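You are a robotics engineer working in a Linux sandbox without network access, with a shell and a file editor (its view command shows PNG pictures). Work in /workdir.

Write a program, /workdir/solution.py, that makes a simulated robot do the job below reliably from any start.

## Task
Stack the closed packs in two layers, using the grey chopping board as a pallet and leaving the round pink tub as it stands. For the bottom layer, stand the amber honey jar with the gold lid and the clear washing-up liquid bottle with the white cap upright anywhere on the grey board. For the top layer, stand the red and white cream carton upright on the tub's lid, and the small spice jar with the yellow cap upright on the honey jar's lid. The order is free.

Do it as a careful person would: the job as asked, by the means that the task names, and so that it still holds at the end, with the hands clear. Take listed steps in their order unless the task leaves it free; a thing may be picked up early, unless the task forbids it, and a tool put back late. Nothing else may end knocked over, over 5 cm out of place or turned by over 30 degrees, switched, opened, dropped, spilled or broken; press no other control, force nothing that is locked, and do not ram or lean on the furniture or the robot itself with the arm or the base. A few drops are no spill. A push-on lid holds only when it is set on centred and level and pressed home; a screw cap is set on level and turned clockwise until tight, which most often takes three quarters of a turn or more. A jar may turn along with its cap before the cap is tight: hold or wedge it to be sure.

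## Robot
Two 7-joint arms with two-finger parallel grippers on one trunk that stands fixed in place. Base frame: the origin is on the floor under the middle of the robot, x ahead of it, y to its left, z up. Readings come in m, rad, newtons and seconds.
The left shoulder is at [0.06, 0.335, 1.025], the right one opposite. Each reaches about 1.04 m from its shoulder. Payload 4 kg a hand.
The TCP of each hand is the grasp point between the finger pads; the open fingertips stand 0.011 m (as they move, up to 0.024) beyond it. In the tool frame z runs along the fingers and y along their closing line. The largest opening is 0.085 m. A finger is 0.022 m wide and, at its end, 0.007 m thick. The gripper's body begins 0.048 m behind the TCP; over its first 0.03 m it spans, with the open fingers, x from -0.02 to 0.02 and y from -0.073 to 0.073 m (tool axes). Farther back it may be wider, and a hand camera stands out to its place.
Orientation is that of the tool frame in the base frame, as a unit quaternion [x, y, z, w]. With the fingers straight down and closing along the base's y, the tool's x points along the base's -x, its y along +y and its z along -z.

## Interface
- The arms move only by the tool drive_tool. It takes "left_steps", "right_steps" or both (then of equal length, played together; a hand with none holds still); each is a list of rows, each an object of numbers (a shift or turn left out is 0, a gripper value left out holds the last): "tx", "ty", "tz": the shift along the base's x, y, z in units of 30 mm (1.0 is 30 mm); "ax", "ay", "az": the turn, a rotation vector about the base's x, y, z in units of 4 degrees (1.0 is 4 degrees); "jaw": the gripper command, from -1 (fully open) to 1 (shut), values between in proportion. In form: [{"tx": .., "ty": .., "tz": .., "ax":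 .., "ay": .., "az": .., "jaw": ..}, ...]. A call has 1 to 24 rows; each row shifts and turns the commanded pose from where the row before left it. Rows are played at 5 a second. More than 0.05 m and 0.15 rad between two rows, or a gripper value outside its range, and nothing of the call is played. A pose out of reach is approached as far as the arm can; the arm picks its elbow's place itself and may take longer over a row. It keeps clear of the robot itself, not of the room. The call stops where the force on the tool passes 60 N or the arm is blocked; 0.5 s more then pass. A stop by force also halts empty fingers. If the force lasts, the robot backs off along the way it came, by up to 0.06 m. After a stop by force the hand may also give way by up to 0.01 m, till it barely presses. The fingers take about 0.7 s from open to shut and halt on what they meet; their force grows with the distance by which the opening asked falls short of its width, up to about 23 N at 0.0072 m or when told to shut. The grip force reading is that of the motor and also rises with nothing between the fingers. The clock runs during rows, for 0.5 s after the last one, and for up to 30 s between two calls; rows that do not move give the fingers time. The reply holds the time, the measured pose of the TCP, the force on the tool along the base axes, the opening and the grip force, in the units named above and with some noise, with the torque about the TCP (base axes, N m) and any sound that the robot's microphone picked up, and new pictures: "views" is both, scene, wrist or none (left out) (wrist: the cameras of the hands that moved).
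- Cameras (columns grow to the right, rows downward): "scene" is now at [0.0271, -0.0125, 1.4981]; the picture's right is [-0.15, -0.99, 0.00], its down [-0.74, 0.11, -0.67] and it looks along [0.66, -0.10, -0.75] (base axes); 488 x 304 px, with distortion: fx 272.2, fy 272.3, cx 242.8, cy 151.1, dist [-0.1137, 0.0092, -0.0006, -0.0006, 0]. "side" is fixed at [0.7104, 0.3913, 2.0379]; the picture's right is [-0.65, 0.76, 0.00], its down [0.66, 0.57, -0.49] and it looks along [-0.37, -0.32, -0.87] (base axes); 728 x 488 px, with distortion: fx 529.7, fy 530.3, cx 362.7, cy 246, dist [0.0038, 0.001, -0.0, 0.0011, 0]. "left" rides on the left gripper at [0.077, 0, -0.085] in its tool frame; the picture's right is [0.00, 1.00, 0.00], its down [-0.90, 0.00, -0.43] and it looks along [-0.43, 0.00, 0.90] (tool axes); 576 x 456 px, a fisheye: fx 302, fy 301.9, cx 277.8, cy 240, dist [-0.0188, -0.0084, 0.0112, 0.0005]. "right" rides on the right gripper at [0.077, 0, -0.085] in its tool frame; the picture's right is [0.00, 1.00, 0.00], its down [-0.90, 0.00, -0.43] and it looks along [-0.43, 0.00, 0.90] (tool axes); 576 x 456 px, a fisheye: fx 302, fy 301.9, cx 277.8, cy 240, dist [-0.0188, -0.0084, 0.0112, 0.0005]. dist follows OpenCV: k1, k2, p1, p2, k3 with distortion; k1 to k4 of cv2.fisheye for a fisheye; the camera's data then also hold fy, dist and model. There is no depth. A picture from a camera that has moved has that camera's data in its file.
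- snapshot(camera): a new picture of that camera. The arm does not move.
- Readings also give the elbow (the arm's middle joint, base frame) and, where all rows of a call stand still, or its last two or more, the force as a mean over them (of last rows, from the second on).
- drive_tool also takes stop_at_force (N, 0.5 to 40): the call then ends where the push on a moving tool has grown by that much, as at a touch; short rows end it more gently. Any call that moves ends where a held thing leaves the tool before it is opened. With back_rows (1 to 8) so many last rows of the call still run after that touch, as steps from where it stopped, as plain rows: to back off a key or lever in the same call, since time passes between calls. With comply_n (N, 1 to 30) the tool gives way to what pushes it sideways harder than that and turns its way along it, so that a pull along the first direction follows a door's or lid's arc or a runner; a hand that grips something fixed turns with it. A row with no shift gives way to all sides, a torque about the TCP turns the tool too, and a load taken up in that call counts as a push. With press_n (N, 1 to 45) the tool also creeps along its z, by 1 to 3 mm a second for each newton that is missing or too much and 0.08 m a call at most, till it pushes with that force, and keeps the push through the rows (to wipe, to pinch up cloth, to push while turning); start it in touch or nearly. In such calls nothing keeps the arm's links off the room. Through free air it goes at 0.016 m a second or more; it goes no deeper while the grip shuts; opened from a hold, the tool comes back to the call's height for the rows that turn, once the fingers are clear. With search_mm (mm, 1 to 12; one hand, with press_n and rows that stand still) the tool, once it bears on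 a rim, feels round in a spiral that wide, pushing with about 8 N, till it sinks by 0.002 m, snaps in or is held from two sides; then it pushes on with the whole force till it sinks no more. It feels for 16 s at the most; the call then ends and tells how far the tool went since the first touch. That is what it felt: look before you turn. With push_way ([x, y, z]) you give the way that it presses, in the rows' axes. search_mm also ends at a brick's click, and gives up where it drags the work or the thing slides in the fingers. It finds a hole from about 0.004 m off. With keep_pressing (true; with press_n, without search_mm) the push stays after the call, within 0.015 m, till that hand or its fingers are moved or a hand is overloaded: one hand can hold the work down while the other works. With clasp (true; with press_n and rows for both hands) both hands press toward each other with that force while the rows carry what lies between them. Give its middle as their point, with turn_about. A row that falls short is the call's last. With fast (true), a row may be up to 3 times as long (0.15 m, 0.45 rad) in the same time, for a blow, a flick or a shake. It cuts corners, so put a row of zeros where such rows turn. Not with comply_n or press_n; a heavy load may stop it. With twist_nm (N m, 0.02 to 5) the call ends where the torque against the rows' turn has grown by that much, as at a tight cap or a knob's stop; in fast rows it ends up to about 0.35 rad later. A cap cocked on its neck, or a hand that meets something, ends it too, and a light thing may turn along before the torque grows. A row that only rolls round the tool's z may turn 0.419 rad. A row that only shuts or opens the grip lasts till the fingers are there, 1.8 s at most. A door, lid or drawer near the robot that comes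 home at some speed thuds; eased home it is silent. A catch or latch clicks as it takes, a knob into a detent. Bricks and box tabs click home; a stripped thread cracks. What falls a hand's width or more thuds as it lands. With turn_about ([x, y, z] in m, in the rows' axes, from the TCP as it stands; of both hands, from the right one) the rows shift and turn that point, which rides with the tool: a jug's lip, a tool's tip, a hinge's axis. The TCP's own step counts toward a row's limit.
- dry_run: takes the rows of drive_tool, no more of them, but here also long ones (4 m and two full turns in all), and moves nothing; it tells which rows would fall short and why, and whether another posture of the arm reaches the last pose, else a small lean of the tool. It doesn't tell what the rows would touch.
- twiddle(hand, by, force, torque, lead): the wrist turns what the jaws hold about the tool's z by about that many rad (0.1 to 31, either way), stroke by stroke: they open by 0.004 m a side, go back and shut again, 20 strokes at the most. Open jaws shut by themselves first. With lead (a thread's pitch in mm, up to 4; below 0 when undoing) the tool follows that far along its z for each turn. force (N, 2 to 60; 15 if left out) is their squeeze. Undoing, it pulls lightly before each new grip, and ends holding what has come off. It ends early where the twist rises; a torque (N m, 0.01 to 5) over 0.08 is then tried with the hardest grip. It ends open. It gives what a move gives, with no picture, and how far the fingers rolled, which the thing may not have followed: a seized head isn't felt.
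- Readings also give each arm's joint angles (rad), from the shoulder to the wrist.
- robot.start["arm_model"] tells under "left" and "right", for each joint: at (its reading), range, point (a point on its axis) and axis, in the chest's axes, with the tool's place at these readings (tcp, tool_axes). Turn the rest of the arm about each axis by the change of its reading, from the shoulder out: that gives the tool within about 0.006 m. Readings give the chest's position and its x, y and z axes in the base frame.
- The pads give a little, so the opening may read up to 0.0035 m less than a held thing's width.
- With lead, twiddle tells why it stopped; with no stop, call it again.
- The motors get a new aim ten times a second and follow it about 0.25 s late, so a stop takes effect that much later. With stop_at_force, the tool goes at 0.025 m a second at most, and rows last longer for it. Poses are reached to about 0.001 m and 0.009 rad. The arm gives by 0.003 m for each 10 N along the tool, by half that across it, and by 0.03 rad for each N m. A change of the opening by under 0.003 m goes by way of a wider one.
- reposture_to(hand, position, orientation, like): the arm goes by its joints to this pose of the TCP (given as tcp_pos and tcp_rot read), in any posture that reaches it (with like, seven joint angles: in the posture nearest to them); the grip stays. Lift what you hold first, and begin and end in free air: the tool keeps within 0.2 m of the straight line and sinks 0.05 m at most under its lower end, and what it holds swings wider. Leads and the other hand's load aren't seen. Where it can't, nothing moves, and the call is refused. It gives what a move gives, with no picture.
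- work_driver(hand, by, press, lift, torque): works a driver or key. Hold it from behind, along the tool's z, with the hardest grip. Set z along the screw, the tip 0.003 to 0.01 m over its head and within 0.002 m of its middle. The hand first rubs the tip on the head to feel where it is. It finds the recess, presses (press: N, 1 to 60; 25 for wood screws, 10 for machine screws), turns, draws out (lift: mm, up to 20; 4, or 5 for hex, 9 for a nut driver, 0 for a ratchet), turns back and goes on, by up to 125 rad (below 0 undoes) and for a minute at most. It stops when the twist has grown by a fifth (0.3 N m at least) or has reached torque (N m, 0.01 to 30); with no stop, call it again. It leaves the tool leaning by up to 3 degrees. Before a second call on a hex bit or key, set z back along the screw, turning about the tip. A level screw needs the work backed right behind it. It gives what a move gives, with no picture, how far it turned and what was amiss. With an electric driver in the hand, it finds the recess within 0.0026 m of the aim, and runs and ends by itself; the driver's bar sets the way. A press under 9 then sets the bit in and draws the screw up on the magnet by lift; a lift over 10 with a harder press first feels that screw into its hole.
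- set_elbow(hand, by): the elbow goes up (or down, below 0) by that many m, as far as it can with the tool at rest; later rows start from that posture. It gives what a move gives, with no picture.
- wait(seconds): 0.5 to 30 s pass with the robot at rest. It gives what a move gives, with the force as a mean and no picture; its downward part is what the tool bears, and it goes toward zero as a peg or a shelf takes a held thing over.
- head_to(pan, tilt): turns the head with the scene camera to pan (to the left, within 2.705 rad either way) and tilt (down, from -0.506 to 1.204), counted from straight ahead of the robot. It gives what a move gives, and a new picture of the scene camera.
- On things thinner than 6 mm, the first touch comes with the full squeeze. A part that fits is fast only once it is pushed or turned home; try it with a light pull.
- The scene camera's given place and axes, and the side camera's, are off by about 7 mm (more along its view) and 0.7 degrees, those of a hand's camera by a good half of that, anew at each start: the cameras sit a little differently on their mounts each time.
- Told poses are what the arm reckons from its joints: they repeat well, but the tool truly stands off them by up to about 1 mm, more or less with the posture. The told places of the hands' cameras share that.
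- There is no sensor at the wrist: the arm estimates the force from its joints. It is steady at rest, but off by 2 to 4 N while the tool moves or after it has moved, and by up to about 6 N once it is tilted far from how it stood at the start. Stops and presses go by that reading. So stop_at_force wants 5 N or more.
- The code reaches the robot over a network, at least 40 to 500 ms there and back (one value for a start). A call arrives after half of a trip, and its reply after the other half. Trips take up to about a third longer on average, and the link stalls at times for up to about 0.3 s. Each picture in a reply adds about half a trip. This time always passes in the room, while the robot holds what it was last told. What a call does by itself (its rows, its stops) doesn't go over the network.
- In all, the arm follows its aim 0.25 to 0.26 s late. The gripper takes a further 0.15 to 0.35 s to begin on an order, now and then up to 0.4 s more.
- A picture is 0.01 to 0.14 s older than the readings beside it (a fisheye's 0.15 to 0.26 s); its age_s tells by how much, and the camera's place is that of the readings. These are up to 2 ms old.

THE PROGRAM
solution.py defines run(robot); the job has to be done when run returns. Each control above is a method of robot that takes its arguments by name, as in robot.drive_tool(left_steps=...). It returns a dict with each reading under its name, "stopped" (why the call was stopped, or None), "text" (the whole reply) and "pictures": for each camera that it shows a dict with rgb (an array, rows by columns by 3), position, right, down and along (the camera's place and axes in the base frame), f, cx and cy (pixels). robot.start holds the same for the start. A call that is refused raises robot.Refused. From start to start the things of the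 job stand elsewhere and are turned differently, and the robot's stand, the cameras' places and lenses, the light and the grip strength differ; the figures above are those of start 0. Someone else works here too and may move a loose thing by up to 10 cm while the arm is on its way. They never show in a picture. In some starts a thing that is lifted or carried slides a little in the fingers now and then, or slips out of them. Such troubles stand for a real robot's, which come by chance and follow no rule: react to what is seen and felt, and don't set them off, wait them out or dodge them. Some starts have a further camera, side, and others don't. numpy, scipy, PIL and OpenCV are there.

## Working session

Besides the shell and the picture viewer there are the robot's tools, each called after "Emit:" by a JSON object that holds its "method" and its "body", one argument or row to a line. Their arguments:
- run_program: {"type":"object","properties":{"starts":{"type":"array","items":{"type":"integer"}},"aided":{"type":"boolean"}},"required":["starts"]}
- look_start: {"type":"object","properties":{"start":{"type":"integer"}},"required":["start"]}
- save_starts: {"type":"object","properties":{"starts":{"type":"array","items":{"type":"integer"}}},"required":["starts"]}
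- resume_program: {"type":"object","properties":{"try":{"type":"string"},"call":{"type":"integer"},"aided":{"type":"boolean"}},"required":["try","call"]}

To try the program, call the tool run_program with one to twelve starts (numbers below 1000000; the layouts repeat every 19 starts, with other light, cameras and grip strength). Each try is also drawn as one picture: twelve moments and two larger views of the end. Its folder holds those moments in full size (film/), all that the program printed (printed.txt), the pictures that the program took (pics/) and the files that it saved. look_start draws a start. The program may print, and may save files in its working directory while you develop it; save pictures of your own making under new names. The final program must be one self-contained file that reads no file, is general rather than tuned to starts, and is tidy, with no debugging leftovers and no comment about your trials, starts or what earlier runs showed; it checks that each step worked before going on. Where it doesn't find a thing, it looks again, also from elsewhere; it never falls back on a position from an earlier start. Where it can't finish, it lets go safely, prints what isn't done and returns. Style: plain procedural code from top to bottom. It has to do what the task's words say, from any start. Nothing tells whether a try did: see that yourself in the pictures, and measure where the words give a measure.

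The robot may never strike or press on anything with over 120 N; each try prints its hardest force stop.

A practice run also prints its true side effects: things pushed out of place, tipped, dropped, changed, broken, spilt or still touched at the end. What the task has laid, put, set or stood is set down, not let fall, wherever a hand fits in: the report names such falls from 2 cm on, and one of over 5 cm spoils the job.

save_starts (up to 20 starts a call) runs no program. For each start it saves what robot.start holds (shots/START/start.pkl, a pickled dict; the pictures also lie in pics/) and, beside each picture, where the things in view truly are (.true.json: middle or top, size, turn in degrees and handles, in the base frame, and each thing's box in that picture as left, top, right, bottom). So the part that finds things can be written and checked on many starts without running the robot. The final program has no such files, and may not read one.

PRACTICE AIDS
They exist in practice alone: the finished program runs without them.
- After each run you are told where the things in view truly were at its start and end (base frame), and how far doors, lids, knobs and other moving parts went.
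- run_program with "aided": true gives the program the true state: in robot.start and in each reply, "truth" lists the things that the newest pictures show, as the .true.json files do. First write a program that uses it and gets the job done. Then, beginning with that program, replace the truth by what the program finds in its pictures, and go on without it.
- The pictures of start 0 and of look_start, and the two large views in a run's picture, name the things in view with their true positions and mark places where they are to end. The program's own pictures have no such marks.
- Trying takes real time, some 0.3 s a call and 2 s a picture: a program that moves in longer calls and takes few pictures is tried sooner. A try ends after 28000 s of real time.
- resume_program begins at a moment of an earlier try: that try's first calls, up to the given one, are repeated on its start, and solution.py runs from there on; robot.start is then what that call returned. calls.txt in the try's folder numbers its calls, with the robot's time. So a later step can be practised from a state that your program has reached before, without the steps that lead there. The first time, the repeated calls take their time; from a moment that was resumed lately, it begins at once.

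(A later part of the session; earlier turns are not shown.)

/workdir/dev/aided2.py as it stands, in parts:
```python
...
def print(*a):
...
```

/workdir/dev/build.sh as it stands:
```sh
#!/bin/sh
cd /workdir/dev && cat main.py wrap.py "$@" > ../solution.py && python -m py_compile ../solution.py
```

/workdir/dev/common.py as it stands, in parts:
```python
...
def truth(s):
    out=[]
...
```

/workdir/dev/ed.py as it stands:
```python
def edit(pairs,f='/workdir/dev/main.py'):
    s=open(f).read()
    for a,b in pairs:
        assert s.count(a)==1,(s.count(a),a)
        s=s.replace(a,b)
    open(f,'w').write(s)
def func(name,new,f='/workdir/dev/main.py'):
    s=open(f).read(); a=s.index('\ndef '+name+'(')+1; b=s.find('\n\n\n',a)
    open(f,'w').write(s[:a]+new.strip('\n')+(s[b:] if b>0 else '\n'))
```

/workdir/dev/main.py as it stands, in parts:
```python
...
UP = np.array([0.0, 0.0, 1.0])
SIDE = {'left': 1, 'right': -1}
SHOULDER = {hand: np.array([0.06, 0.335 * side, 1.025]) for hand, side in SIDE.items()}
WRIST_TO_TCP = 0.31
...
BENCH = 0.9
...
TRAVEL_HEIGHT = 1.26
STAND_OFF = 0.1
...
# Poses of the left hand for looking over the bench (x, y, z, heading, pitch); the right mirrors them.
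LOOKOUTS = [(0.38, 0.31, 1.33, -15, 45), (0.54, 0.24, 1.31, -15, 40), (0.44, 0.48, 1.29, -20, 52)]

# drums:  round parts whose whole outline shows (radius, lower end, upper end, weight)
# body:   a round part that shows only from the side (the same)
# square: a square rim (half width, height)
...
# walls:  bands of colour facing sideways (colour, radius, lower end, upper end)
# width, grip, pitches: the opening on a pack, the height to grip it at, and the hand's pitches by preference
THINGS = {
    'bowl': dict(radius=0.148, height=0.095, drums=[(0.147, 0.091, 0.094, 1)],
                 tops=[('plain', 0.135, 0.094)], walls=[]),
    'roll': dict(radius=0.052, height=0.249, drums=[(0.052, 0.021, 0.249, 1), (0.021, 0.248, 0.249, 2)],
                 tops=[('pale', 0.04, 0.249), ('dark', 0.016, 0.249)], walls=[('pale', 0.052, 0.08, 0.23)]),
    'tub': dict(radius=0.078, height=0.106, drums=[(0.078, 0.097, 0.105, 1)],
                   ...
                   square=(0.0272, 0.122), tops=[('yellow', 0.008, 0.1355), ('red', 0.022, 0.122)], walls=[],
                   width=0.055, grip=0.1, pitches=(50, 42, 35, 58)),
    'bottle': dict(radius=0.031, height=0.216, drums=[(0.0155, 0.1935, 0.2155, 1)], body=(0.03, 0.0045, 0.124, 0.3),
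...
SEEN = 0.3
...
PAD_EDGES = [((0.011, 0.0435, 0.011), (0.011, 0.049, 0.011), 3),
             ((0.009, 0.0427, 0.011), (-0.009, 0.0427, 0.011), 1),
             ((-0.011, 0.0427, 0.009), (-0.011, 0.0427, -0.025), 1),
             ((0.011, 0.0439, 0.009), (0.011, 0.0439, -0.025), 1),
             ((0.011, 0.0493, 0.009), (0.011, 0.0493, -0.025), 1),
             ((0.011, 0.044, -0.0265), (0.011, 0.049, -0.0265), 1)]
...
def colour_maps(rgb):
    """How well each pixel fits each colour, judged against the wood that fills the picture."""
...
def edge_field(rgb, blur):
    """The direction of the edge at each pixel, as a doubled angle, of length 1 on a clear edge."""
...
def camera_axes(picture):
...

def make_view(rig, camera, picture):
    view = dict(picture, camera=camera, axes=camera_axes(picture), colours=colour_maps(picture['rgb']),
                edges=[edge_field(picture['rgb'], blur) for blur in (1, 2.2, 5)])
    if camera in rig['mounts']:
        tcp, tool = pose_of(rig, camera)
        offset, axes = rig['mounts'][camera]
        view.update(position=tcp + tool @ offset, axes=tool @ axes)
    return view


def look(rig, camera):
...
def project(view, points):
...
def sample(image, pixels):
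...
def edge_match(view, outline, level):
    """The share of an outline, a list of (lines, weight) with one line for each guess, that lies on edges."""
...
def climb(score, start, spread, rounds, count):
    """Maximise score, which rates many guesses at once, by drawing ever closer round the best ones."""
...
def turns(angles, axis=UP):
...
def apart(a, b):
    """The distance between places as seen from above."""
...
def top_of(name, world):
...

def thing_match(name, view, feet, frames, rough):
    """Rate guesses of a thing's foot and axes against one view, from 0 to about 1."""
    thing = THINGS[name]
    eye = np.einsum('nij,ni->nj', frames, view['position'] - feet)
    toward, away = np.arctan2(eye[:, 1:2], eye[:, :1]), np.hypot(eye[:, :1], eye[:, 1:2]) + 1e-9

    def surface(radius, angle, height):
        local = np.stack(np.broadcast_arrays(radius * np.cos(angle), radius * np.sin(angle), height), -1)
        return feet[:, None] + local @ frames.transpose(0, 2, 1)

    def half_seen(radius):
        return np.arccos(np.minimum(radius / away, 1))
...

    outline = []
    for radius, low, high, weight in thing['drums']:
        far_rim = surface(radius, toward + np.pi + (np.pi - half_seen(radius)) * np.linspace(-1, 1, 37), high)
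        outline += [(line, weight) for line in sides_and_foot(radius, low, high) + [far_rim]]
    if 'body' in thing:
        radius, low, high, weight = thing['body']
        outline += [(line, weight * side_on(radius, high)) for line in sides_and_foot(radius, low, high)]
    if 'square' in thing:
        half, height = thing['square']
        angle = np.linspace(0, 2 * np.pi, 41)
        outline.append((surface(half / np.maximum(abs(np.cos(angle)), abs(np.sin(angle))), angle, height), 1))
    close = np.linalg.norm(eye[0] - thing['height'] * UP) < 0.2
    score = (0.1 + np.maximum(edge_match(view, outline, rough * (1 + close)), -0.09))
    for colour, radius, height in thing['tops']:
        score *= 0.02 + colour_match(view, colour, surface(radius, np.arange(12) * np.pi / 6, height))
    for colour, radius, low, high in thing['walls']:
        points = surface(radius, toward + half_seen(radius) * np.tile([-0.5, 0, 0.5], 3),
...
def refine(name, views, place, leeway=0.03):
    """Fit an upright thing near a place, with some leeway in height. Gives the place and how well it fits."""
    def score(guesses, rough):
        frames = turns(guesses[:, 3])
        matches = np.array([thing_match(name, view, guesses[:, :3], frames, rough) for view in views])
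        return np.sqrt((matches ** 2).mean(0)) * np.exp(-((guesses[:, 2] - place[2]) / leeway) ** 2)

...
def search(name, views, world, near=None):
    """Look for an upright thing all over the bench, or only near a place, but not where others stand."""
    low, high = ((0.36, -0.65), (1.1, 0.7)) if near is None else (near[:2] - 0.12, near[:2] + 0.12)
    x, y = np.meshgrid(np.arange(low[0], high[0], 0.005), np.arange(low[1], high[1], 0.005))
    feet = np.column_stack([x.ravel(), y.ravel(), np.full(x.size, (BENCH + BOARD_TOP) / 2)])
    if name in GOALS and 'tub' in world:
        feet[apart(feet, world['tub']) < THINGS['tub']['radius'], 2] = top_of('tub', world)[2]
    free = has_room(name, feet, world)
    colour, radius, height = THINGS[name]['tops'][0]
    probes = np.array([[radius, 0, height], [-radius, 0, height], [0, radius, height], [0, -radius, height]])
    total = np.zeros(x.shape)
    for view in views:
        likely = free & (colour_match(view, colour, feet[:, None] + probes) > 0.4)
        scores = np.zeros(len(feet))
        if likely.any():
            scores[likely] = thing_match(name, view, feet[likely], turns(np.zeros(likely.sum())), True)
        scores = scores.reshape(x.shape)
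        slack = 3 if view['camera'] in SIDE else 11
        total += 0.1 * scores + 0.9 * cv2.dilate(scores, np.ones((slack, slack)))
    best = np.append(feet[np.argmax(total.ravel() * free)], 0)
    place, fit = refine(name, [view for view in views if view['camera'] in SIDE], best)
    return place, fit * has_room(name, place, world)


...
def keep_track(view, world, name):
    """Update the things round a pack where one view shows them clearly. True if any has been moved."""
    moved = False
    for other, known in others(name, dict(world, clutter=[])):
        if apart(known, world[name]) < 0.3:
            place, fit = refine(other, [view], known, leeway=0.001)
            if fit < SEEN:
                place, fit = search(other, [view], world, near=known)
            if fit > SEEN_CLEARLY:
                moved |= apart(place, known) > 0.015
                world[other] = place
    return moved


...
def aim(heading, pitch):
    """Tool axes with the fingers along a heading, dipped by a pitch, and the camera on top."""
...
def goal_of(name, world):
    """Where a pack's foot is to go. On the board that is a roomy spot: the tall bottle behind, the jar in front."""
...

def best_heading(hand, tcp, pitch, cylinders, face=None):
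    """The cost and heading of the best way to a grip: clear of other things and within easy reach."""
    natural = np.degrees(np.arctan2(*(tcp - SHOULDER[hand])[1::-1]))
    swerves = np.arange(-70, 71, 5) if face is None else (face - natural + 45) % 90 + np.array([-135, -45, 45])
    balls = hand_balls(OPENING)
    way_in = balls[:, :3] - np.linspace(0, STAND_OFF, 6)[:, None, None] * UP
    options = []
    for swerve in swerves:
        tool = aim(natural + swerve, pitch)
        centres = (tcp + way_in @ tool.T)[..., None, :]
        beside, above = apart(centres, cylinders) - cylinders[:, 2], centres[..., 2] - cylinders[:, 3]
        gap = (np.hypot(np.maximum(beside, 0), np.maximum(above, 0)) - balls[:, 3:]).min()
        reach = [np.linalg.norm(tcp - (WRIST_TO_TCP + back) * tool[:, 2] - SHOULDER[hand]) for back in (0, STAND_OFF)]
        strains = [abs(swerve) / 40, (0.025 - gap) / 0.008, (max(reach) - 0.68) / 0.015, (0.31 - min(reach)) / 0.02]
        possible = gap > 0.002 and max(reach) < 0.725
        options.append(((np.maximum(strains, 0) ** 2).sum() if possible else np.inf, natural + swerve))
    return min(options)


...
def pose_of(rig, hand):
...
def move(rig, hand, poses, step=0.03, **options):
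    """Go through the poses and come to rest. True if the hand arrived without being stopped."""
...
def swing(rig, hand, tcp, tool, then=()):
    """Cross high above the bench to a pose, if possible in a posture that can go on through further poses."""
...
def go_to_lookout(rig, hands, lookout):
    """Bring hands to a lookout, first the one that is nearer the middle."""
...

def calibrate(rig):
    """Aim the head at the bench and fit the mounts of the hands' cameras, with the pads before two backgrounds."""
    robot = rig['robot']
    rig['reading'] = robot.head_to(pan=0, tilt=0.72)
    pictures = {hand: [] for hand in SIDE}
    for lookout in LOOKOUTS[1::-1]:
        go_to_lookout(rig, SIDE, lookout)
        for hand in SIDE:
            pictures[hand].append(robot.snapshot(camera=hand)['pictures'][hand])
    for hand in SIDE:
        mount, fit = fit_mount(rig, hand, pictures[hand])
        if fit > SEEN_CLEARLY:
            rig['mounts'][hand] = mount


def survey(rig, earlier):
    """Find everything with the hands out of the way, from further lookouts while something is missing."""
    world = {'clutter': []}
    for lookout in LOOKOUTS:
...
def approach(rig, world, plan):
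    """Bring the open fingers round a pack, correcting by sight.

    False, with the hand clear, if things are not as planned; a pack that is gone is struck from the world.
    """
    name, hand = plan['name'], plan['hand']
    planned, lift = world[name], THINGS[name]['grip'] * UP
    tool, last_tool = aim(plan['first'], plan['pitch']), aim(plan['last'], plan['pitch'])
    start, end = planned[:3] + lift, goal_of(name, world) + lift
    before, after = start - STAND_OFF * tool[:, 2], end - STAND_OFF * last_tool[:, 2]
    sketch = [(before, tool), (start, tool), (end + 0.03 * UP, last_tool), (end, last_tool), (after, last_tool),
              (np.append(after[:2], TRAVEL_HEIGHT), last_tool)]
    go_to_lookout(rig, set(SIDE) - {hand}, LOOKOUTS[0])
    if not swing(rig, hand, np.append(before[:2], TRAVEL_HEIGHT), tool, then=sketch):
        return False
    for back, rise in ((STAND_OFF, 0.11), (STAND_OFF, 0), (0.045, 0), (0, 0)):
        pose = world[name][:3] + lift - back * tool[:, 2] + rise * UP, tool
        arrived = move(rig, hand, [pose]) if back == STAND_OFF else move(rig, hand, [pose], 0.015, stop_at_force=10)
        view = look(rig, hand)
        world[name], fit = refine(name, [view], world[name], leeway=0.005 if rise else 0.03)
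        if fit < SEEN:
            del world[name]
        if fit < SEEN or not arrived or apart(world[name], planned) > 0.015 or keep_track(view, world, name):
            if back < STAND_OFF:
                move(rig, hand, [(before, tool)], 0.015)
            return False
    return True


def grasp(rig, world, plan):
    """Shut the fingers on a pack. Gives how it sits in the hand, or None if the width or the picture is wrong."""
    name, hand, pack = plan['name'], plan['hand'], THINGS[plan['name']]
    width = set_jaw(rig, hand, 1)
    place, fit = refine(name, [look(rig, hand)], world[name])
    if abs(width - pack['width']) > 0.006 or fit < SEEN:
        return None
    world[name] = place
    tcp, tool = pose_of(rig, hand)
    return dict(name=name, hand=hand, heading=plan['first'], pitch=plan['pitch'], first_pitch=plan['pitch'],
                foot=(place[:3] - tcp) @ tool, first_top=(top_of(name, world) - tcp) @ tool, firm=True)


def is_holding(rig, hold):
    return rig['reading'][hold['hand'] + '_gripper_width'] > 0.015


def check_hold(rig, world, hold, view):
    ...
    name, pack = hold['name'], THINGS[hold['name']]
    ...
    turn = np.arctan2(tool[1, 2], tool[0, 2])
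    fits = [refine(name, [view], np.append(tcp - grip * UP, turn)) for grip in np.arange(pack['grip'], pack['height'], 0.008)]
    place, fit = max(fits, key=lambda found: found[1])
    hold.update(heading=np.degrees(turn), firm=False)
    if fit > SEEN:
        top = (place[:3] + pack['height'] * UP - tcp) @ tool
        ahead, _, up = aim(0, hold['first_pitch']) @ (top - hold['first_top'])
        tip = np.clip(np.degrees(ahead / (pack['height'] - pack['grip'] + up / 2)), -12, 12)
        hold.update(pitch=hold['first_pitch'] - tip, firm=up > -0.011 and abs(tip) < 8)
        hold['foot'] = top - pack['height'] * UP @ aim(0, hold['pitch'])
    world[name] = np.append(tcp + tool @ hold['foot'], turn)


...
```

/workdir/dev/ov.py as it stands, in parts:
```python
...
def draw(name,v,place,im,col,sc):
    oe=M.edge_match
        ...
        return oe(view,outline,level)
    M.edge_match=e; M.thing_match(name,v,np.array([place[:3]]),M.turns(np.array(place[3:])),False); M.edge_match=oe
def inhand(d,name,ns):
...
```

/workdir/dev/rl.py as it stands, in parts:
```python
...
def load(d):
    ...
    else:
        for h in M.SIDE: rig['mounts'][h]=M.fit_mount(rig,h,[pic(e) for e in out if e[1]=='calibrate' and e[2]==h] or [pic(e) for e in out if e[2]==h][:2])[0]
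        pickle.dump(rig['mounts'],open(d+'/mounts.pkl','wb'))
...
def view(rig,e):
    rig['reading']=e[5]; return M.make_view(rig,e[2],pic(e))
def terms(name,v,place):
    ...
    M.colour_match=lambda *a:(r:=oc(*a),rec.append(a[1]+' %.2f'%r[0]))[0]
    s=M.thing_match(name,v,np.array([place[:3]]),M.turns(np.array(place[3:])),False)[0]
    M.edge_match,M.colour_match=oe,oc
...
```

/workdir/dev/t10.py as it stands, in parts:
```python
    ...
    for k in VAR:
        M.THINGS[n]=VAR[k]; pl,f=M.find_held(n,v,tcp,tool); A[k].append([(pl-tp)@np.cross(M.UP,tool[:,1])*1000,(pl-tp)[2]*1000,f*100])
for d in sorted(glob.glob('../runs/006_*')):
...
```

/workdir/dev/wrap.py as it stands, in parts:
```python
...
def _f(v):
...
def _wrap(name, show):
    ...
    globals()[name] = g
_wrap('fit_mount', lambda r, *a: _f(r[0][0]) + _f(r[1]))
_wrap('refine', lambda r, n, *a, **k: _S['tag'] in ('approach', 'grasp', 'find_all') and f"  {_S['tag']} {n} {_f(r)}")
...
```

```bash
cd /workdir/dev && export OMP_NUM_THREADS=1 OPENBLAS_NUM_THREADS=1 && python - <<'E'
from ed import *
edit([("""def thing_match(name, view, feet, frames, rough):""","""def thing_match(thing, view, feet, frames, rough):"""),
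("""    thing = THINGS[name]
    eye =""","""    eye ="""),
("    if 'square' in thing:\n","    if thing.get('square'):\n"),
("[thing_match(name, view, guesses","[thing_match(THINGS[name], view, guesses"),
("= thing_match(name, view, feet[likely]","= thing_match(THINGS[name], view, feet[likely]"),
("""                   width=0.055, grip=0.1,""","""                   held=dict(square=None, tops=[('yellow', 0.012, 0.135), ('red', 0.018, 0.122)]),
                   width=0.055, grip=0.1,"""),
("# width, grip, pitches:","# held:   what differs in the close view of a pack between the pads\n# width, grip, pitches:"),
("""(0.44, 0.48, 1.29, -20, 52)]
""","""(0.44, 0.48, 1.29, -20, 52)]
# At this pitch the camera is right above the TCP, so it sees the bench twice from the same point.
CALIBRATION_POSES = [(0.54, 0.34, 1.31, -50, 48), (0.54, 0.34, 1.31, 25, 48)]
"""),
("""        reach = [np.linalg.norm(tcp - (WRIST_TO_TCP + back) * tool[:, 2] - SHOULDER[hand]) for back in (0, STAND_OFF)]
        strains = [abs(swerve) / 40, (0.025 - gap) / 0.008, (max(reach) - 0.68) / 0.015, (0.31 - min(reach)) / 0.02]
        possible = gap > 0.002 and max(reach) < 0.725
""","""        reach = np.linalg.norm(way_to(tcp, tool) - WRIST_TO_TCP * tool[:, 2] - SHOULDER[hand], axis=1)
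        strains = [abs(swerve) / 40, (0.025 - gap) / 0.008, (reach.max() - 0.55) / 0.1, (0.31 - reach.min()) / 0.025]
        possible = gap > 0.002 and reach.max() < 0.73
"""),
('''def best_heading(''','''def way_to(tcp, tool):
    """The TCP's places on its way to a grip: at travel height, stood off along the fingers, and there."""
    before = tcp - STAND_OFF * tool[:, 2]
    return np.array([np.append(before[:2], TRAVEL_HEIGHT), before, tcp])


def best_heading('''),
("""    start, end = planned[:3] + lift, goal_of(name, world) + lift
    before, after = start - STAND_OFF * tool[:, 2], end - STAND_OFF * last_tool[:, 2]
    sketch = [(before, tool), (start, tool), (end + 0.03 * UP, last_tool), (end, last_tool), (after, last_tool),
              (np.append(after[:2], TRAVEL_HEIGHT), last_tool)]
""","""    way_in = [(tcp, tool) for tcp in way_to(planned[:3] + lift, tool)]
    way_out = [(tcp, last_tool) for tcp in way_to(goal_of(name, world) + lift, last_tool)[::-1]]
"""),
("swing(rig, hand, np.append(before[:2], TRAVEL_HEIGHT), tool, then=sketch)","swing(rig, hand, *way_in[0], then=way_in[1:] + way_out)"),
("""        if fit < SEEN:
            del world[name]
        if fit < SEEN or not arrived or apart(world[name], planned) > 0.015 or keep_track(view, world, name):
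            if back < STAND_OFF:
                move(rig, hand, [(before, tool)], 0.015)
""","""        askew = rise and 'square' in THINGS[name] and np.cos(4 * (world[name][3] - planned[3])) < 0.85
        moved = askew or apart(world[name], planned) > 0.015 or keep_track(view, world, name)
        if fit < SEEN:
            del world[name]
        if fit < SEEN or moved or not arrived:
            if back < STAND_OFF:
                move(rig, hand, [way_in[1]], 0.015)
"""),
("""    place, fit = refine(name, [look(rig, hand)], world[name])
    if abs(width - pack['width']) > 0.006 or fit < SEEN:
        return None
    world[name] = place
    tcp, tool = pose_of(rig, hand)
    return dict(name=name, hand=hand, heading=plan['first'], pitch=plan['pitch'], first_pitch=plan['pitch'],
                foot=(place[:3] - tcp) @ tool, first_top=(top_of(name, world) - tcp) @ tool, firm=True)
""","""    tcp, tool = pose_of(rig, hand)
    view = look(rig, hand)
    world[name], _ = refine(name, [view], np.append(tcp[:2], world[name][2:]))
    top, fit = find_held(name, view, top_of(name, world), np.radians(plan['first']), favour=1)
    if abs(width - pack['width']) > 0.006 or fit < SEEN:
        return None
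    return dict(name=name, hand=hand, heading=plan['first'], pitch=plan['pitch'], first_pitch=plan['pitch'], firm=True,
                foot=(top - pack['height'] * UP - tcp) @ tool, top=(top - tcp) @ tool, first_top=(top - tcp) @ tool)
"""),
("""    fits = [refine(name, [view], np.append(tcp - grip * UP, turn)) for grip in np.arange(pack['grip'], pack['height'], 0.008)]
    place, fit = max(fits, key=lambda found: found[1])
""","""    top, fit = find_held(name, view, tcp + tool @ hold['top'], turn, favour=1.1)
"""),
("""        top = (place[:3] + pack['height'] * UP - tcp) @ tool
        ahead, _, up = aim(0, hold['first_pitch']) @ (top - hold['first_top'])""","""        hold['top'] = (top - tcp) @ tool
        ahead, _, up = aim(0, hold['first_pitch']) @ (hold['top'] - hold['first_top'])"""),
("hold['foot'] = top - pack","hold['foot'] = hold['top'] - pack"),
])
func('find_held','''
def find_held(name, view, top, turn, favour):
    """Fit the top of a pack between the pads, where it can only move up, down, to and fro; its last place is favoured."""
    pack, frame = dict(THINGS[name], **THINGS[name].get('held', {})), turns(turn)

    def score(shifts):
        feet = top - pack['height'] * UP + shifts @ frame.T
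        return thing_match(pack, view, feet, np.tile(frame, (len(feet), 1, 1)), False)

    ahead, up = np.arange(-0.015, 0.015, 0.0004), np.arange(pack['grip'] - pack['height'], 0.015, 0.001)
    shifts = np.stack(np.meshgrid(ahead, 0, up), -1).reshape(-1, 3)
    scores, spread = score(shifts), np.array([0.0005, 0.0006, 0.0015])
    best, best_fit = climb(score, np.zeros(3), spread / 3, 5, 120)
    best_fit *= favour
    for _ in range(6):
        peak = shifts[np.argmax(scores)]
        scores[(abs(shifts - peak) < 3 * spread).all(1)] = 0
        shift, fit = climb(score, peak, spread, 7, 120)
        if fit > best_fit:
            best, best_fit = shift, fit
    return top + frame @ best, best_fit
''')
func('fit_mount','''
def fit_mount(mount, views, poses):
    """Where a hand's camera truly sits: its own open pads must fit, and its two views of the bench must agree."""
    offset, axes = mount
    views = [dict(view, position=offset, axes=axes) for view in views]
    edges = [(np.linspace(a, b, 9) * [1, side, 1], weight) for a, b, weight in PAD_EDGES for side in (-1, 1)]
    below = poses[0][0]
    bench = np.stack(np.meshgrid(below[0] + np.arange(0, 0.3, 0.002), below[1] + np.arange(-0.3, 0.3, 0.002), BENCH), -1)
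    spots = [(bench.reshape(-1, 3) - tcp) @ tool for tcp, tool in poses]
    detail = np.linalg.norm(sample(views[0]['edges'][0], project(views[0], spots[0])), axis=1)
    spots = [points[np.argsort(-detail)[:4000:5]] for points in spots]

    def score(guesses, level):
        frames, shifts = Rotation.from_rotvec(guesses[:, 3:]).as_matrix(), guesses[:, None, :3]
        outline = [((line - shifts) @ frames, weight) for line, weight in edges]
        pads = np.mean([edge_match(view, outline, level) for view in views], 0)
        if not guesses[:, 3:].any():
            return pads
        one, two = [sample(view['edges'][level], project(view, (points - shifts) @ frames))
                    for view, points in zip(views, spots)]
        agreement = (one * two).sum((1, 2)) / np.sqrt((one ** 2).sum((1, 2)) * (two ** 2).sum((1, 2)) + 1e-9)
        return pads * (1 + agreement) / 2

    best, _ = climb(lambda g: score(g, 1), np.zeros(6), [0.005, 0.004, 0.007, 0, 0, 0], 4, 4000)
    best, _ = climb(lambda g: score(g, 1), best, [0.0003] * 3 + [0.01] * 3, 4, 300)
    best, fit = climb(lambda g: score(g, 0), best, [0.0005] * 3 + [0.003] * 3, 14, 250)
    turn = Rotation.from_rotvec(best[3:]).as_matrix()
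    return (best[:3] + turn @ offset, turn @ axes), fit
''')
func('make_view','''
def make_view(rig, camera, picture):
    view = dict(picture, camera=camera, axes=camera_axes(picture), colours=colour_maps(picture['rgb']),
                edges=[edge_field(picture['rgb'], blur) for blur in (1, 2.2, 5)])
    if camera in SIDE:
        tcp, tool = pose_of(rig, camera)
        offset, axes = rig['mounts'][camera]
        view.update(position=tcp + tool @ offset, axes=tool @ axes)
    return view
''')
func('calibrate','''
def calibrate(rig):
    """Find how each hand's camera sits on its mount, in tool axes; it stays as told where the fit is poor."""
    for hand in SIDE:
        (tcp, tool), picture = pose_of(rig, hand), rig['robot'].start['pictures'][hand]
        rig['mounts'][hand] = (picture['position'] - tcp) @ tool, tool.T @ camera_axes(picture)
    views, poses = {hand: [] for hand in SIDE}, {hand: [] for hand in SIDE}
    for lookout in CALIBRATION_POSES:
        go_to_lookout(rig, SIDE, lookout)
        rig['reading'] = rig['robot'].wait(seconds=0.5)
        for hand in SIDE:
            views[hand].append(look(rig, hand))
            poses[hand].append(pose_of(rig, hand))
    for hand in SIDE:
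        mount, fit = fit_mount(rig['mounts'][hand], views[hand], poses[hand])
        if fit > SEEN:
            rig['mounts'][hand] = mount
''')
edit([("""    calibrate(rig)
""","""    calibrate(rig)
    robot.head_to(pan=0, tilt=0.72)
""")])
edit([("_wrap('fit_mount', lambda r, *a: _f(r[0][0]) + _f(r[1]))","_wrap('fit_mount', lambda r, m, *a: _f(r[0][0]) + _f(Rotation.from_matrix(r[0][1] @ m[1].T).as_rotvec()) + _f(r[1]))\n_wrap('calibrate', lambda r, rig: _pk.dump(rig['mounts'], open('mounts.pkl', 'wb')))")],'wrap.py')
edit([("s=M.thing_match(name,","s=M.thing_match(M.THINGS[name],")],'rl.py')
edit([("M.thing_match(name,","M.thing_match(M.THINGS[name],")],'ov.py')
E
cat > acc.py <<'E'
# first-survey errors against the layout's truth
import sys,glob,re,numpy as np,common
N={'bottle':'bottle of washing-up liquid','carton':'single cream carton','honey':'jar of honey','spice':'spice jar','tub':'tub of beetroot dip','board':'grey chopping board'}
for d in sorted(glob.glob(f'/workdir/runs/{sys.argv[1]}_*')):
    s=int(d.split('start')[-1]); T=common.truth(s%19); txt=open(d+'/out.txt').read()
    l=re.search(r' survey .*',txt).group(0); o=[]
    for n in N:
        t=[t for t in T if t['name']==N[n]]; m=re.search(n+r'=\[(-?\d+) (-?\d+)',l)
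        if t and m: o.append('%s %d,%d'%(n[:3],*(np.array(m.groups(),float)-1000*np.array(t[0].get('centre',t[0].get('top'))[:2])).round()))
    print(s,*o,*re.findall(r'fit_mount (.*)',txt),''.join(h[0]+p for h,p in re.findall(r'next_plan .*hand=(\w+) pitch=(\d+)',txt)))
E
./build.sh
```

```text
(no output)
```

Emit:
{"method": "run_program", "body": {
  "starts": [23,27,28,29,30,31,32,33]
}}

```text
start 23: the program ran to its end; ended at 690 s after 476 calls; force stops 0; side effects: none; picture: runs/007_start23/film.png
truly, at the start (base frame, m): bottle of washing-up liquid middle [0.726, 0.084, 1.006], turned 138.0 degrees; jar of honey middle [0.508, -0.341, 0.964], turned 102.0 degrees; single cream carton middle [0.484, -0.192, 0.974], turned 146.0 degrees; lid middle [0.57, 0.12, 1.009], turned -90.0 degrees; spice jar middle [0.51, 0.316, 0.95], turned -2.0 degrees; lid middle [0.484, -0.192, 1.039], turned 146.0 degrees; lid middle [0.508, -0.341, 1.017], turned 102.0 degrees; lid middle [0.51, 0.316, 0.994], turned -2.0 degrees; second board on the long bench middle [0.537, -0.25, 0.904], turned -90.0 degrees; far board on the long bench middle [0.55, 0.53, 0.904], turned -90.0 degrees; tub of beetroot dip middle [0.57, 0.12, 0.959], turned -90.0 degrees; grey chopping board middle [0.57, 0.065, 0.904], turned -90.0 degrees; lid middle [0.726, 0.084, 1.107], turned 138.0 degrees
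truly, at the end (base frame, m): bottle of washing-up liquid middle [0.624, -0.001, 1.014], turned 133.0 degrees; grey chopping board top [0.57, 0.065, 0.908], turned -90.0 degrees; jar of honey middle [0.514, -0.355, 0.964], turned 103.0 degrees; single cream carton middle [0.575, 0.119, 1.08], turned 157.0 degrees; lid middle [0.57, 0.12, 1.009], turned -90.0 degrees; spice jar middle [0.51, 0.316, 0.95], turned -2.0 degrees; lid middle [0.575, 0.119, 1.145], turned 157.0 degrees; lid middle [0.514, -0.355, 1.017], turned 103.0 degrees; lid middle [0.51, 0.316, 0.994], turned -2.0 degrees; far kitchen roll middle [0.699, 0.276, 1.035], turned 60.0 degrees; lid middle [0.624, -0.001, 1.115], turned 133.0 degrees
Not done: the honey on the board, the spice on the honey.

start 27: the program ran to its end; ended at 353 s after 227 calls; force stops 0; side effects: none; picture: runs/007_start27/film.png
truly, at the start (base frame, m): bottle of washing-up liquid middle [0.773, 0.075, 1.006], turned -120.0 degrees; grey chopping board top [0.62, 0.065, 0.908], turned -90.0 degrees; jar of honey middle [0.522, -0.359, 0.964], turned -151.0 degrees; single cream carton middle [0.561, -0.191, 0.974], turned -7.0 degrees; lid middle [0.62, 0.12, 1.009], turned -90.0 degrees; spice jar middle [0.554, 0.317, 0.95], turned 142.0 degrees; lid middle [0.561, -0.191, 1.039], turned -7.0 degrees; lid middle [0.522, -0.359, 1.017], turned -151.0 degrees; second board on the long bench middle [0.587, -0.25, 0.904], turned -90.0 degrees; lid middle [0.554, 0.317, 0.994], turned 142.0 degrees; far board on the long bench middle [0.6, 0.53, 0.904], turned -90.0 degrees
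truly, at the end (base frame, m): bottle of washing-up liquid middle [0.647, -0.013, 1.014], turned -142.0 degrees; grey chopping board top [0.62, 0.065, 0.908], turned -90.0 degrees; jar of honey middle [0.568, -0.031, 0.964], turned -117.0 degrees; single cream carton middle [0.618, 0.118, 1.08], turned 40.0 degrees; lid middle [0.62, 0.12, 1.009], turned -90.0 degrees; spice jar middle [0.568, -0.031, 1.074], turned 116.0 degrees; lid middle [0.618, 0.118, 1.145], turned 40.0 degrees; lid middle [0.568, -0.031, 1.119], turned 116.0 degrees
All four packs stand in place.

start 28: the program ran to its end; ended at 393 s after 239 calls; force stops 0; side effects: none; picture: runs/007_start28/film.png
truly, at the start (base frame, m): bottle of washing-up liquid middle [0.726, 0.083, 1.006], turned -150.0 degrees; jar of honey middle [0.463, -0.268, 0.964], turned 97.0 degrees; single cream carton middle [0.475, -0.164, 0.974], turned -54.0 degrees; lid middle [0.57, 0.12, 1.009], turned -90.0 degrees; spice jar middle [0.5, 0.323, 0.95], turned -130.0 degrees; lid middle [0.475, -0.164, 1.039], turned -54.0 degrees; lid middle [0.463, -0.268, 1.017], turned 97.0 degrees; lid middle [0.5, 0.323, 0.994], turned -130.0 degrees; tub of beetroot dip middle [0.57, 0.12, 0.959], turned -90.0 degrees; second board on the long bench middle [0.537, -0.25, 0.904], turned -90.0 degrees; grey chopping board middle [0.57, 0.065, 0.904], turned -90.0 degrees; lid middle [0.726, 0.083, 1.107], turned -150.0 degrees; far kitchen roll middle [0.699, 0.276, 1.035], turned 60.0 degrees
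truly, at the end (base frame, m): bottle of washing-up liquid middle [0.613, 0.007, 1.014], turned -160.0 degrees; jar of honey middle [0.517, -0.014, 0.964], turned 147.0 degrees; single cream carton middle [0.565, 0.129, 1.08], turned -20.0 degrees; lid middle [0.57, 0.12, 1.009], turned -90.0 degrees; spice jar middle [0.517, -0.009, 1.074], turned -155.0 degrees; lid middle [0.565, 0.129, 1.145], turned -20.0 degrees; lid middle [0.517, -0.009, 1.119], turned -155.0 degrees; far kitchen roll middle [0.699, 0.276, 1.035], turned 60.0 degrees; lid middle [0.613, 0.007, 1.115], turned -160.0 degrees; lid middle [0.517, -0.014, 1.017], turned 147.0 degrees
All four packs stand in place.

start 29: the program ran to its end; ended at 458 s after 250 calls; force stops 0; side effects: none; picture: runs/007_start29/film.png
truly, at the start (base frame, m): bottle of washing-up liquid middle [0.782, 0.002, 1.006], turned 90.0 degrees; jar of honey middle [0.527, -0.364, 0.964], turned -76.0 degrees; single cream carton middle [0.554, -0.276, 0.974], turned 169.0 degrees; lid middle [0.62, 0.07, 1.009], turned -90.0 degrees; spice jar middle [0.53, 0.247, 0.95], turned -57.0 degrees; lid middle [0.554, -0.276, 1.039], turned 169.0 degrees; lid middle [0.53, 0.247, 0.994], turned -57.0 degrees; lid middle [0.527, -0.364, 1.017], turned -76.0 degrees; tub of beetroot dip middle [0.62, 0.07, 0.959], turned -90.0 degrees; grey chopping board middle [0.62, 0.015, 0.904], turned -90.0 degrees; second board on the long bench middle [0.587, -0.3, 0.904], turned -90.0 degrees; lid middle [0.782, 0.002, 1.107], turned 90.0 degrees; far kitchen roll middle [0.749, 0.226, 1.035], turned 60.0 degrees
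truly, at the end (base frame, m): bottle of washing-up liquid middle [0.691, -0.054, 1.014], turned 83.0 degrees; grey chopping board top [0.62, 0.015, 0.908], turned -90.0 degrees; jar of honey middle [0.584, -0.072, 0.964], turned -107.0 degrees; single cream carton middle [0.549, -0.307, 0.974], turned 168.0 degrees; lid middle [0.624, 0.065, 1.009], turned -91.0 degrees; spice jar middle [0.585, -0.079, 1.074], turned -84.0 degrees; lid middle [0.549, -0.307, 1.039], turned 168.0 degrees; lid middle [0.585, -0.08, 1.119], turned -84.0 degrees; lid middle [0.584, -0.072, 1.017], turned -107.0 degrees
Not done: the bottle on the board, the carton on the tub, the honey on the board, the spice on the honey.

start 30: the program ran to its end; ended at 697 s after 392 calls; force stops 0; side effects: none; picture: runs/007_start30/film.png
truly, at the start (base frame, m): bottle of washing-up liquid middle [0.726, 0.117, 1.006], turned 139.0 degrees; grey chopping board top [0.57, 0.065, 0.908], turned -90.0 degrees; jar of honey middle [0.485, -0.286, 0.964], turned -54.0 degrees; single cream carton middle [0.478, -0.145, 0.974], turned -160.0 degrees; lid middle [0.57, 0.12, 1.009], turned -90.0 degrees; spice jar middle [0.49, 0.326, 0.95], turned -113.0 degrees; lid middle [0.478, -0.145, 1.039], turned -160.0 degrees; lid middle [0.485, -0.286, 1.017], turned -54.0 degrees; lid middle [0.49, 0.326, 0.994], turned -113.0 degrees; tub of beetroot dip middle [0.57, 0.12, 0.959], turned -90.0 degrees; second board on the long bench middle [0.537, -0.25, 0.904], turned -90.0 degrees; grey chopping board middle [0.57, 0.065, 0.904], turned -90.0 degrees; lid middle [0.726, 0.117, 1.107], turned 139.0 degrees; far kitchen roll middle [0.699, 0.276, 1.035], turned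 60.0 degrees
truly, at the end (base frame, m): bottle of washing-up liquid middle [0.611, -0.007, 1.014], turned 112.0 degrees; grey chopping board top [0.57, 0.065, 0.908], turned -90.0 degrees; jar of honey middle [0.484, -0.264, 0.964], turned -36.0 degrees; single cream carton middle [0.575, 0.118, 1.08], turned -137.0 degrees; lid middle [0.57, 0.12, 1.009], turned -90.0 degrees; spice jar middle [0.49, 0.326, 0.95], turned -113.0 degrees; lid middle [0.484, -0.264, 1.017], turned -36.0 degrees; second board on the long bench middle [0.537, -0.25, 0.904], turned -90.0 degrees; wide steel bowl middle [0.713, -0.18, 0.947], turned -90.0 degrees; lid middle [0.611, -0.007, 1.115], turned 112.0 degrees; lid middle [0.575, 0.118, 1.145], turned -137.0 degrees; lid middle [0.49, 0.326, 0.994], turned -113.0 degrees; first board on the long bench middle [0.537, -0.595, 0.904], turned -90.0 degrees; grey chopping board middle [0.57, 0.065, 0.904], turned -90.0 degrees; tub of beetroot dip middle [0.57, 0.12, 0.959], turned -90.0 degrees; far kitchen roll middle [0.699, 0.276, 1.035], turned 60.0 degrees
Not done: the honey on the board, the spice on the honey.

start 31: the program ran to its end; ended at 289 s after 164 calls; force stops 0; side effects: none; picture: runs/007_start31/film.png
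truly, at the start (base frame, m): bottle of washing-up liquid middle [0.78, 0.018, 1.006], turned 78.0 degrees; grey chopping board top [0.62, 0.015, 0.908], turned -90.0 degrees; jar of honey middle [0.527, -0.311, 0.964], turned 41.0 degrees; single cream carton middle [0.541, -0.198, 0.974], turned 170.0 degrees; lid middle [0.62, 0.07, 1.009], turned -90.0 degrees; spice jar middle [0.534, 0.198, 0.95], turned -81.0 degrees; lid middle [0.541, -0.198, 1.039], turned 170.0 degrees; lid middle [0.534, 0.198, 0.994], turned -81.0 degrees; lid middle [0.527, -0.311, 1.017], turned 41.0 degrees; tub of beetroot dip middle [0.62, 0.07, 0.959], turned -90.0 degrees; grey chopping board middle [0.62, 0.015, 0.904], turned -90.0 degrees; lid middle [0.78, 0.018, 1.107], turned 78.0 degrees; far kitchen roll middle [0.749, 0.226, 1.035], turned 60.0 degrees; second board on the long bench middle [0.587, -0.3, 0.904], turned -90.0 degrees
truly, at the end (base frame, m): bottle of washing-up liquid middle [0.669, -0.047, 1.014], turned 73.0 degrees; jar of honey middle [0.566, -0.072, 0.964], turned 67.0 degrees; single cream carton middle [0.615, 0.067, 1.08], turned -149.0 degrees; lid middle [0.62, 0.07, 1.009], turned -90.0 degrees; spice jar middle [0.566, -0.072, 1.074], turned -99.0 degrees; lid middle [0.566, -0.072, 1.119], turned -99.0 degrees; lid middle [0.615, 0.067, 1.145], turned -149.0 degrees; lid middle [0.566, -0.072, 1.017], turned 67.0 degrees; lid middle [0.669, -0.047, 1.115], turned 73.0 degrees
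All four packs stand in place.

start 32: the program ran to its end; ended at 1090 s after 695 calls; force stops 0; side effects: none; picture: runs/007_start32/film.png
truly, at the start (base frame, m): bottle of washing-up liquid middle [0.891, 0.018, 1.006], turned 99.0 degrees; grey chopping board top [0.62, 0.065, 0.908], turned -90.0 degrees; jar of honey middle [0.533, -0.283, 0.964], turned -155.0 degrees; single cream carton middle [0.516, -0.162, 0.974], turned 73.0 degrees; lid middle [0.62, 0.12, 1.009], turned -90.0 degrees; spice jar middle [0.581, 0.326, 0.95], turned 1.0 degrees; lid middle [0.516, -0.162, 1.039], turned 73.0 degrees; lid middle [0.533, -0.283, 1.017], turned -155.0 degrees; tub of beetroot dip middle [0.62, 0.12, 0.959], turned -90.0 degrees; lid middle [0.581, 0.326, 0.994], turned 1.0 degrees; second board on the long bench middle [0.587, -0.25, 0.904], turned -90.0 degrees; grey chopping board middle [0.62, 0.065, 0.904], turned -90.0 degrees
truly, at the end (base frame, m): bottle of washing-up liquid middle [0.663, 0.007, 1.014], turned 96.0 degrees; jar of honey middle [0.568, -0.022, 0.964], turned -138.0 degrees; single cream carton middle [0.62, 0.118, 1.08], turned 115.0 degrees; lid middle [0.62, 0.12, 1.009], turned -90.0 degrees; spice jar middle [0.575, 0.316, 0.95], turned 8.0 degrees; lid middle [0.62, 0.118, 1.145], turned 115.0 degrees; lid middle [0.575, 0.316, 0.994], turned 8.0 degrees
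Not done: the spice on the honey.

start 33: the program ran to its end; ended at 287 s after 169 calls; force stops 0; side effects: none; picture: runs/007_start33/film.png
truly, at the start (base frame, m): bottle of washing-up liquid middle [0.822, 0.126, 1.006], turned -95.0 degrees; grey chopping board top [0.67, 0.065, 0.908], turned -90.0 degrees; jar of honey middle [0.611, -0.229, 0.964], turned 4.0 degrees; single cream carton middle [0.6, -0.12, 0.974], turned 7.0 degrees; lid middle [0.67, 0.12, 1.009], turned -90.0 degrees; spice jar middle [0.556, 0.319, 0.95], turned -113.0 degrees; lid middle [0.6, -0.12, 1.039], turned 7.0 degrees; lid middle [0.611, -0.229, 1.017], turned 4.0 degrees; lid middle [0.556, 0.319, 0.994], turned -113.0 degrees; tub of beetroot dip middle [0.67, 0.12, 0.959], turned -90.0 degrees; second board on the long bench middle [0.637, -0.25, 0.904], turned -90.0 degrees
truly, at the end (base frame, m): bottle of washing-up liquid middle [0.713, 0.002, 1.014], turned -129.0 degrees; grey chopping board top [0.67, 0.065, 0.908], turned -90.0 degrees; jar of honey middle [0.618, -0.026, 0.964], turned 21.0 degrees; single cream carton middle [0.672, 0.121, 1.08], turned 17.0 degrees; lid middle [0.67, 0.12, 1.009], turned -90.0 degrees; spice jar middle [0.619, -0.028, 1.074], turned -144.0 degrees; lid middle [0.672, 0.121, 1.145], turned 17.0 degrees; lid middle [0.619, -0.028, 1.119], turned -144.0 degrees
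All four packs stand in place.
```

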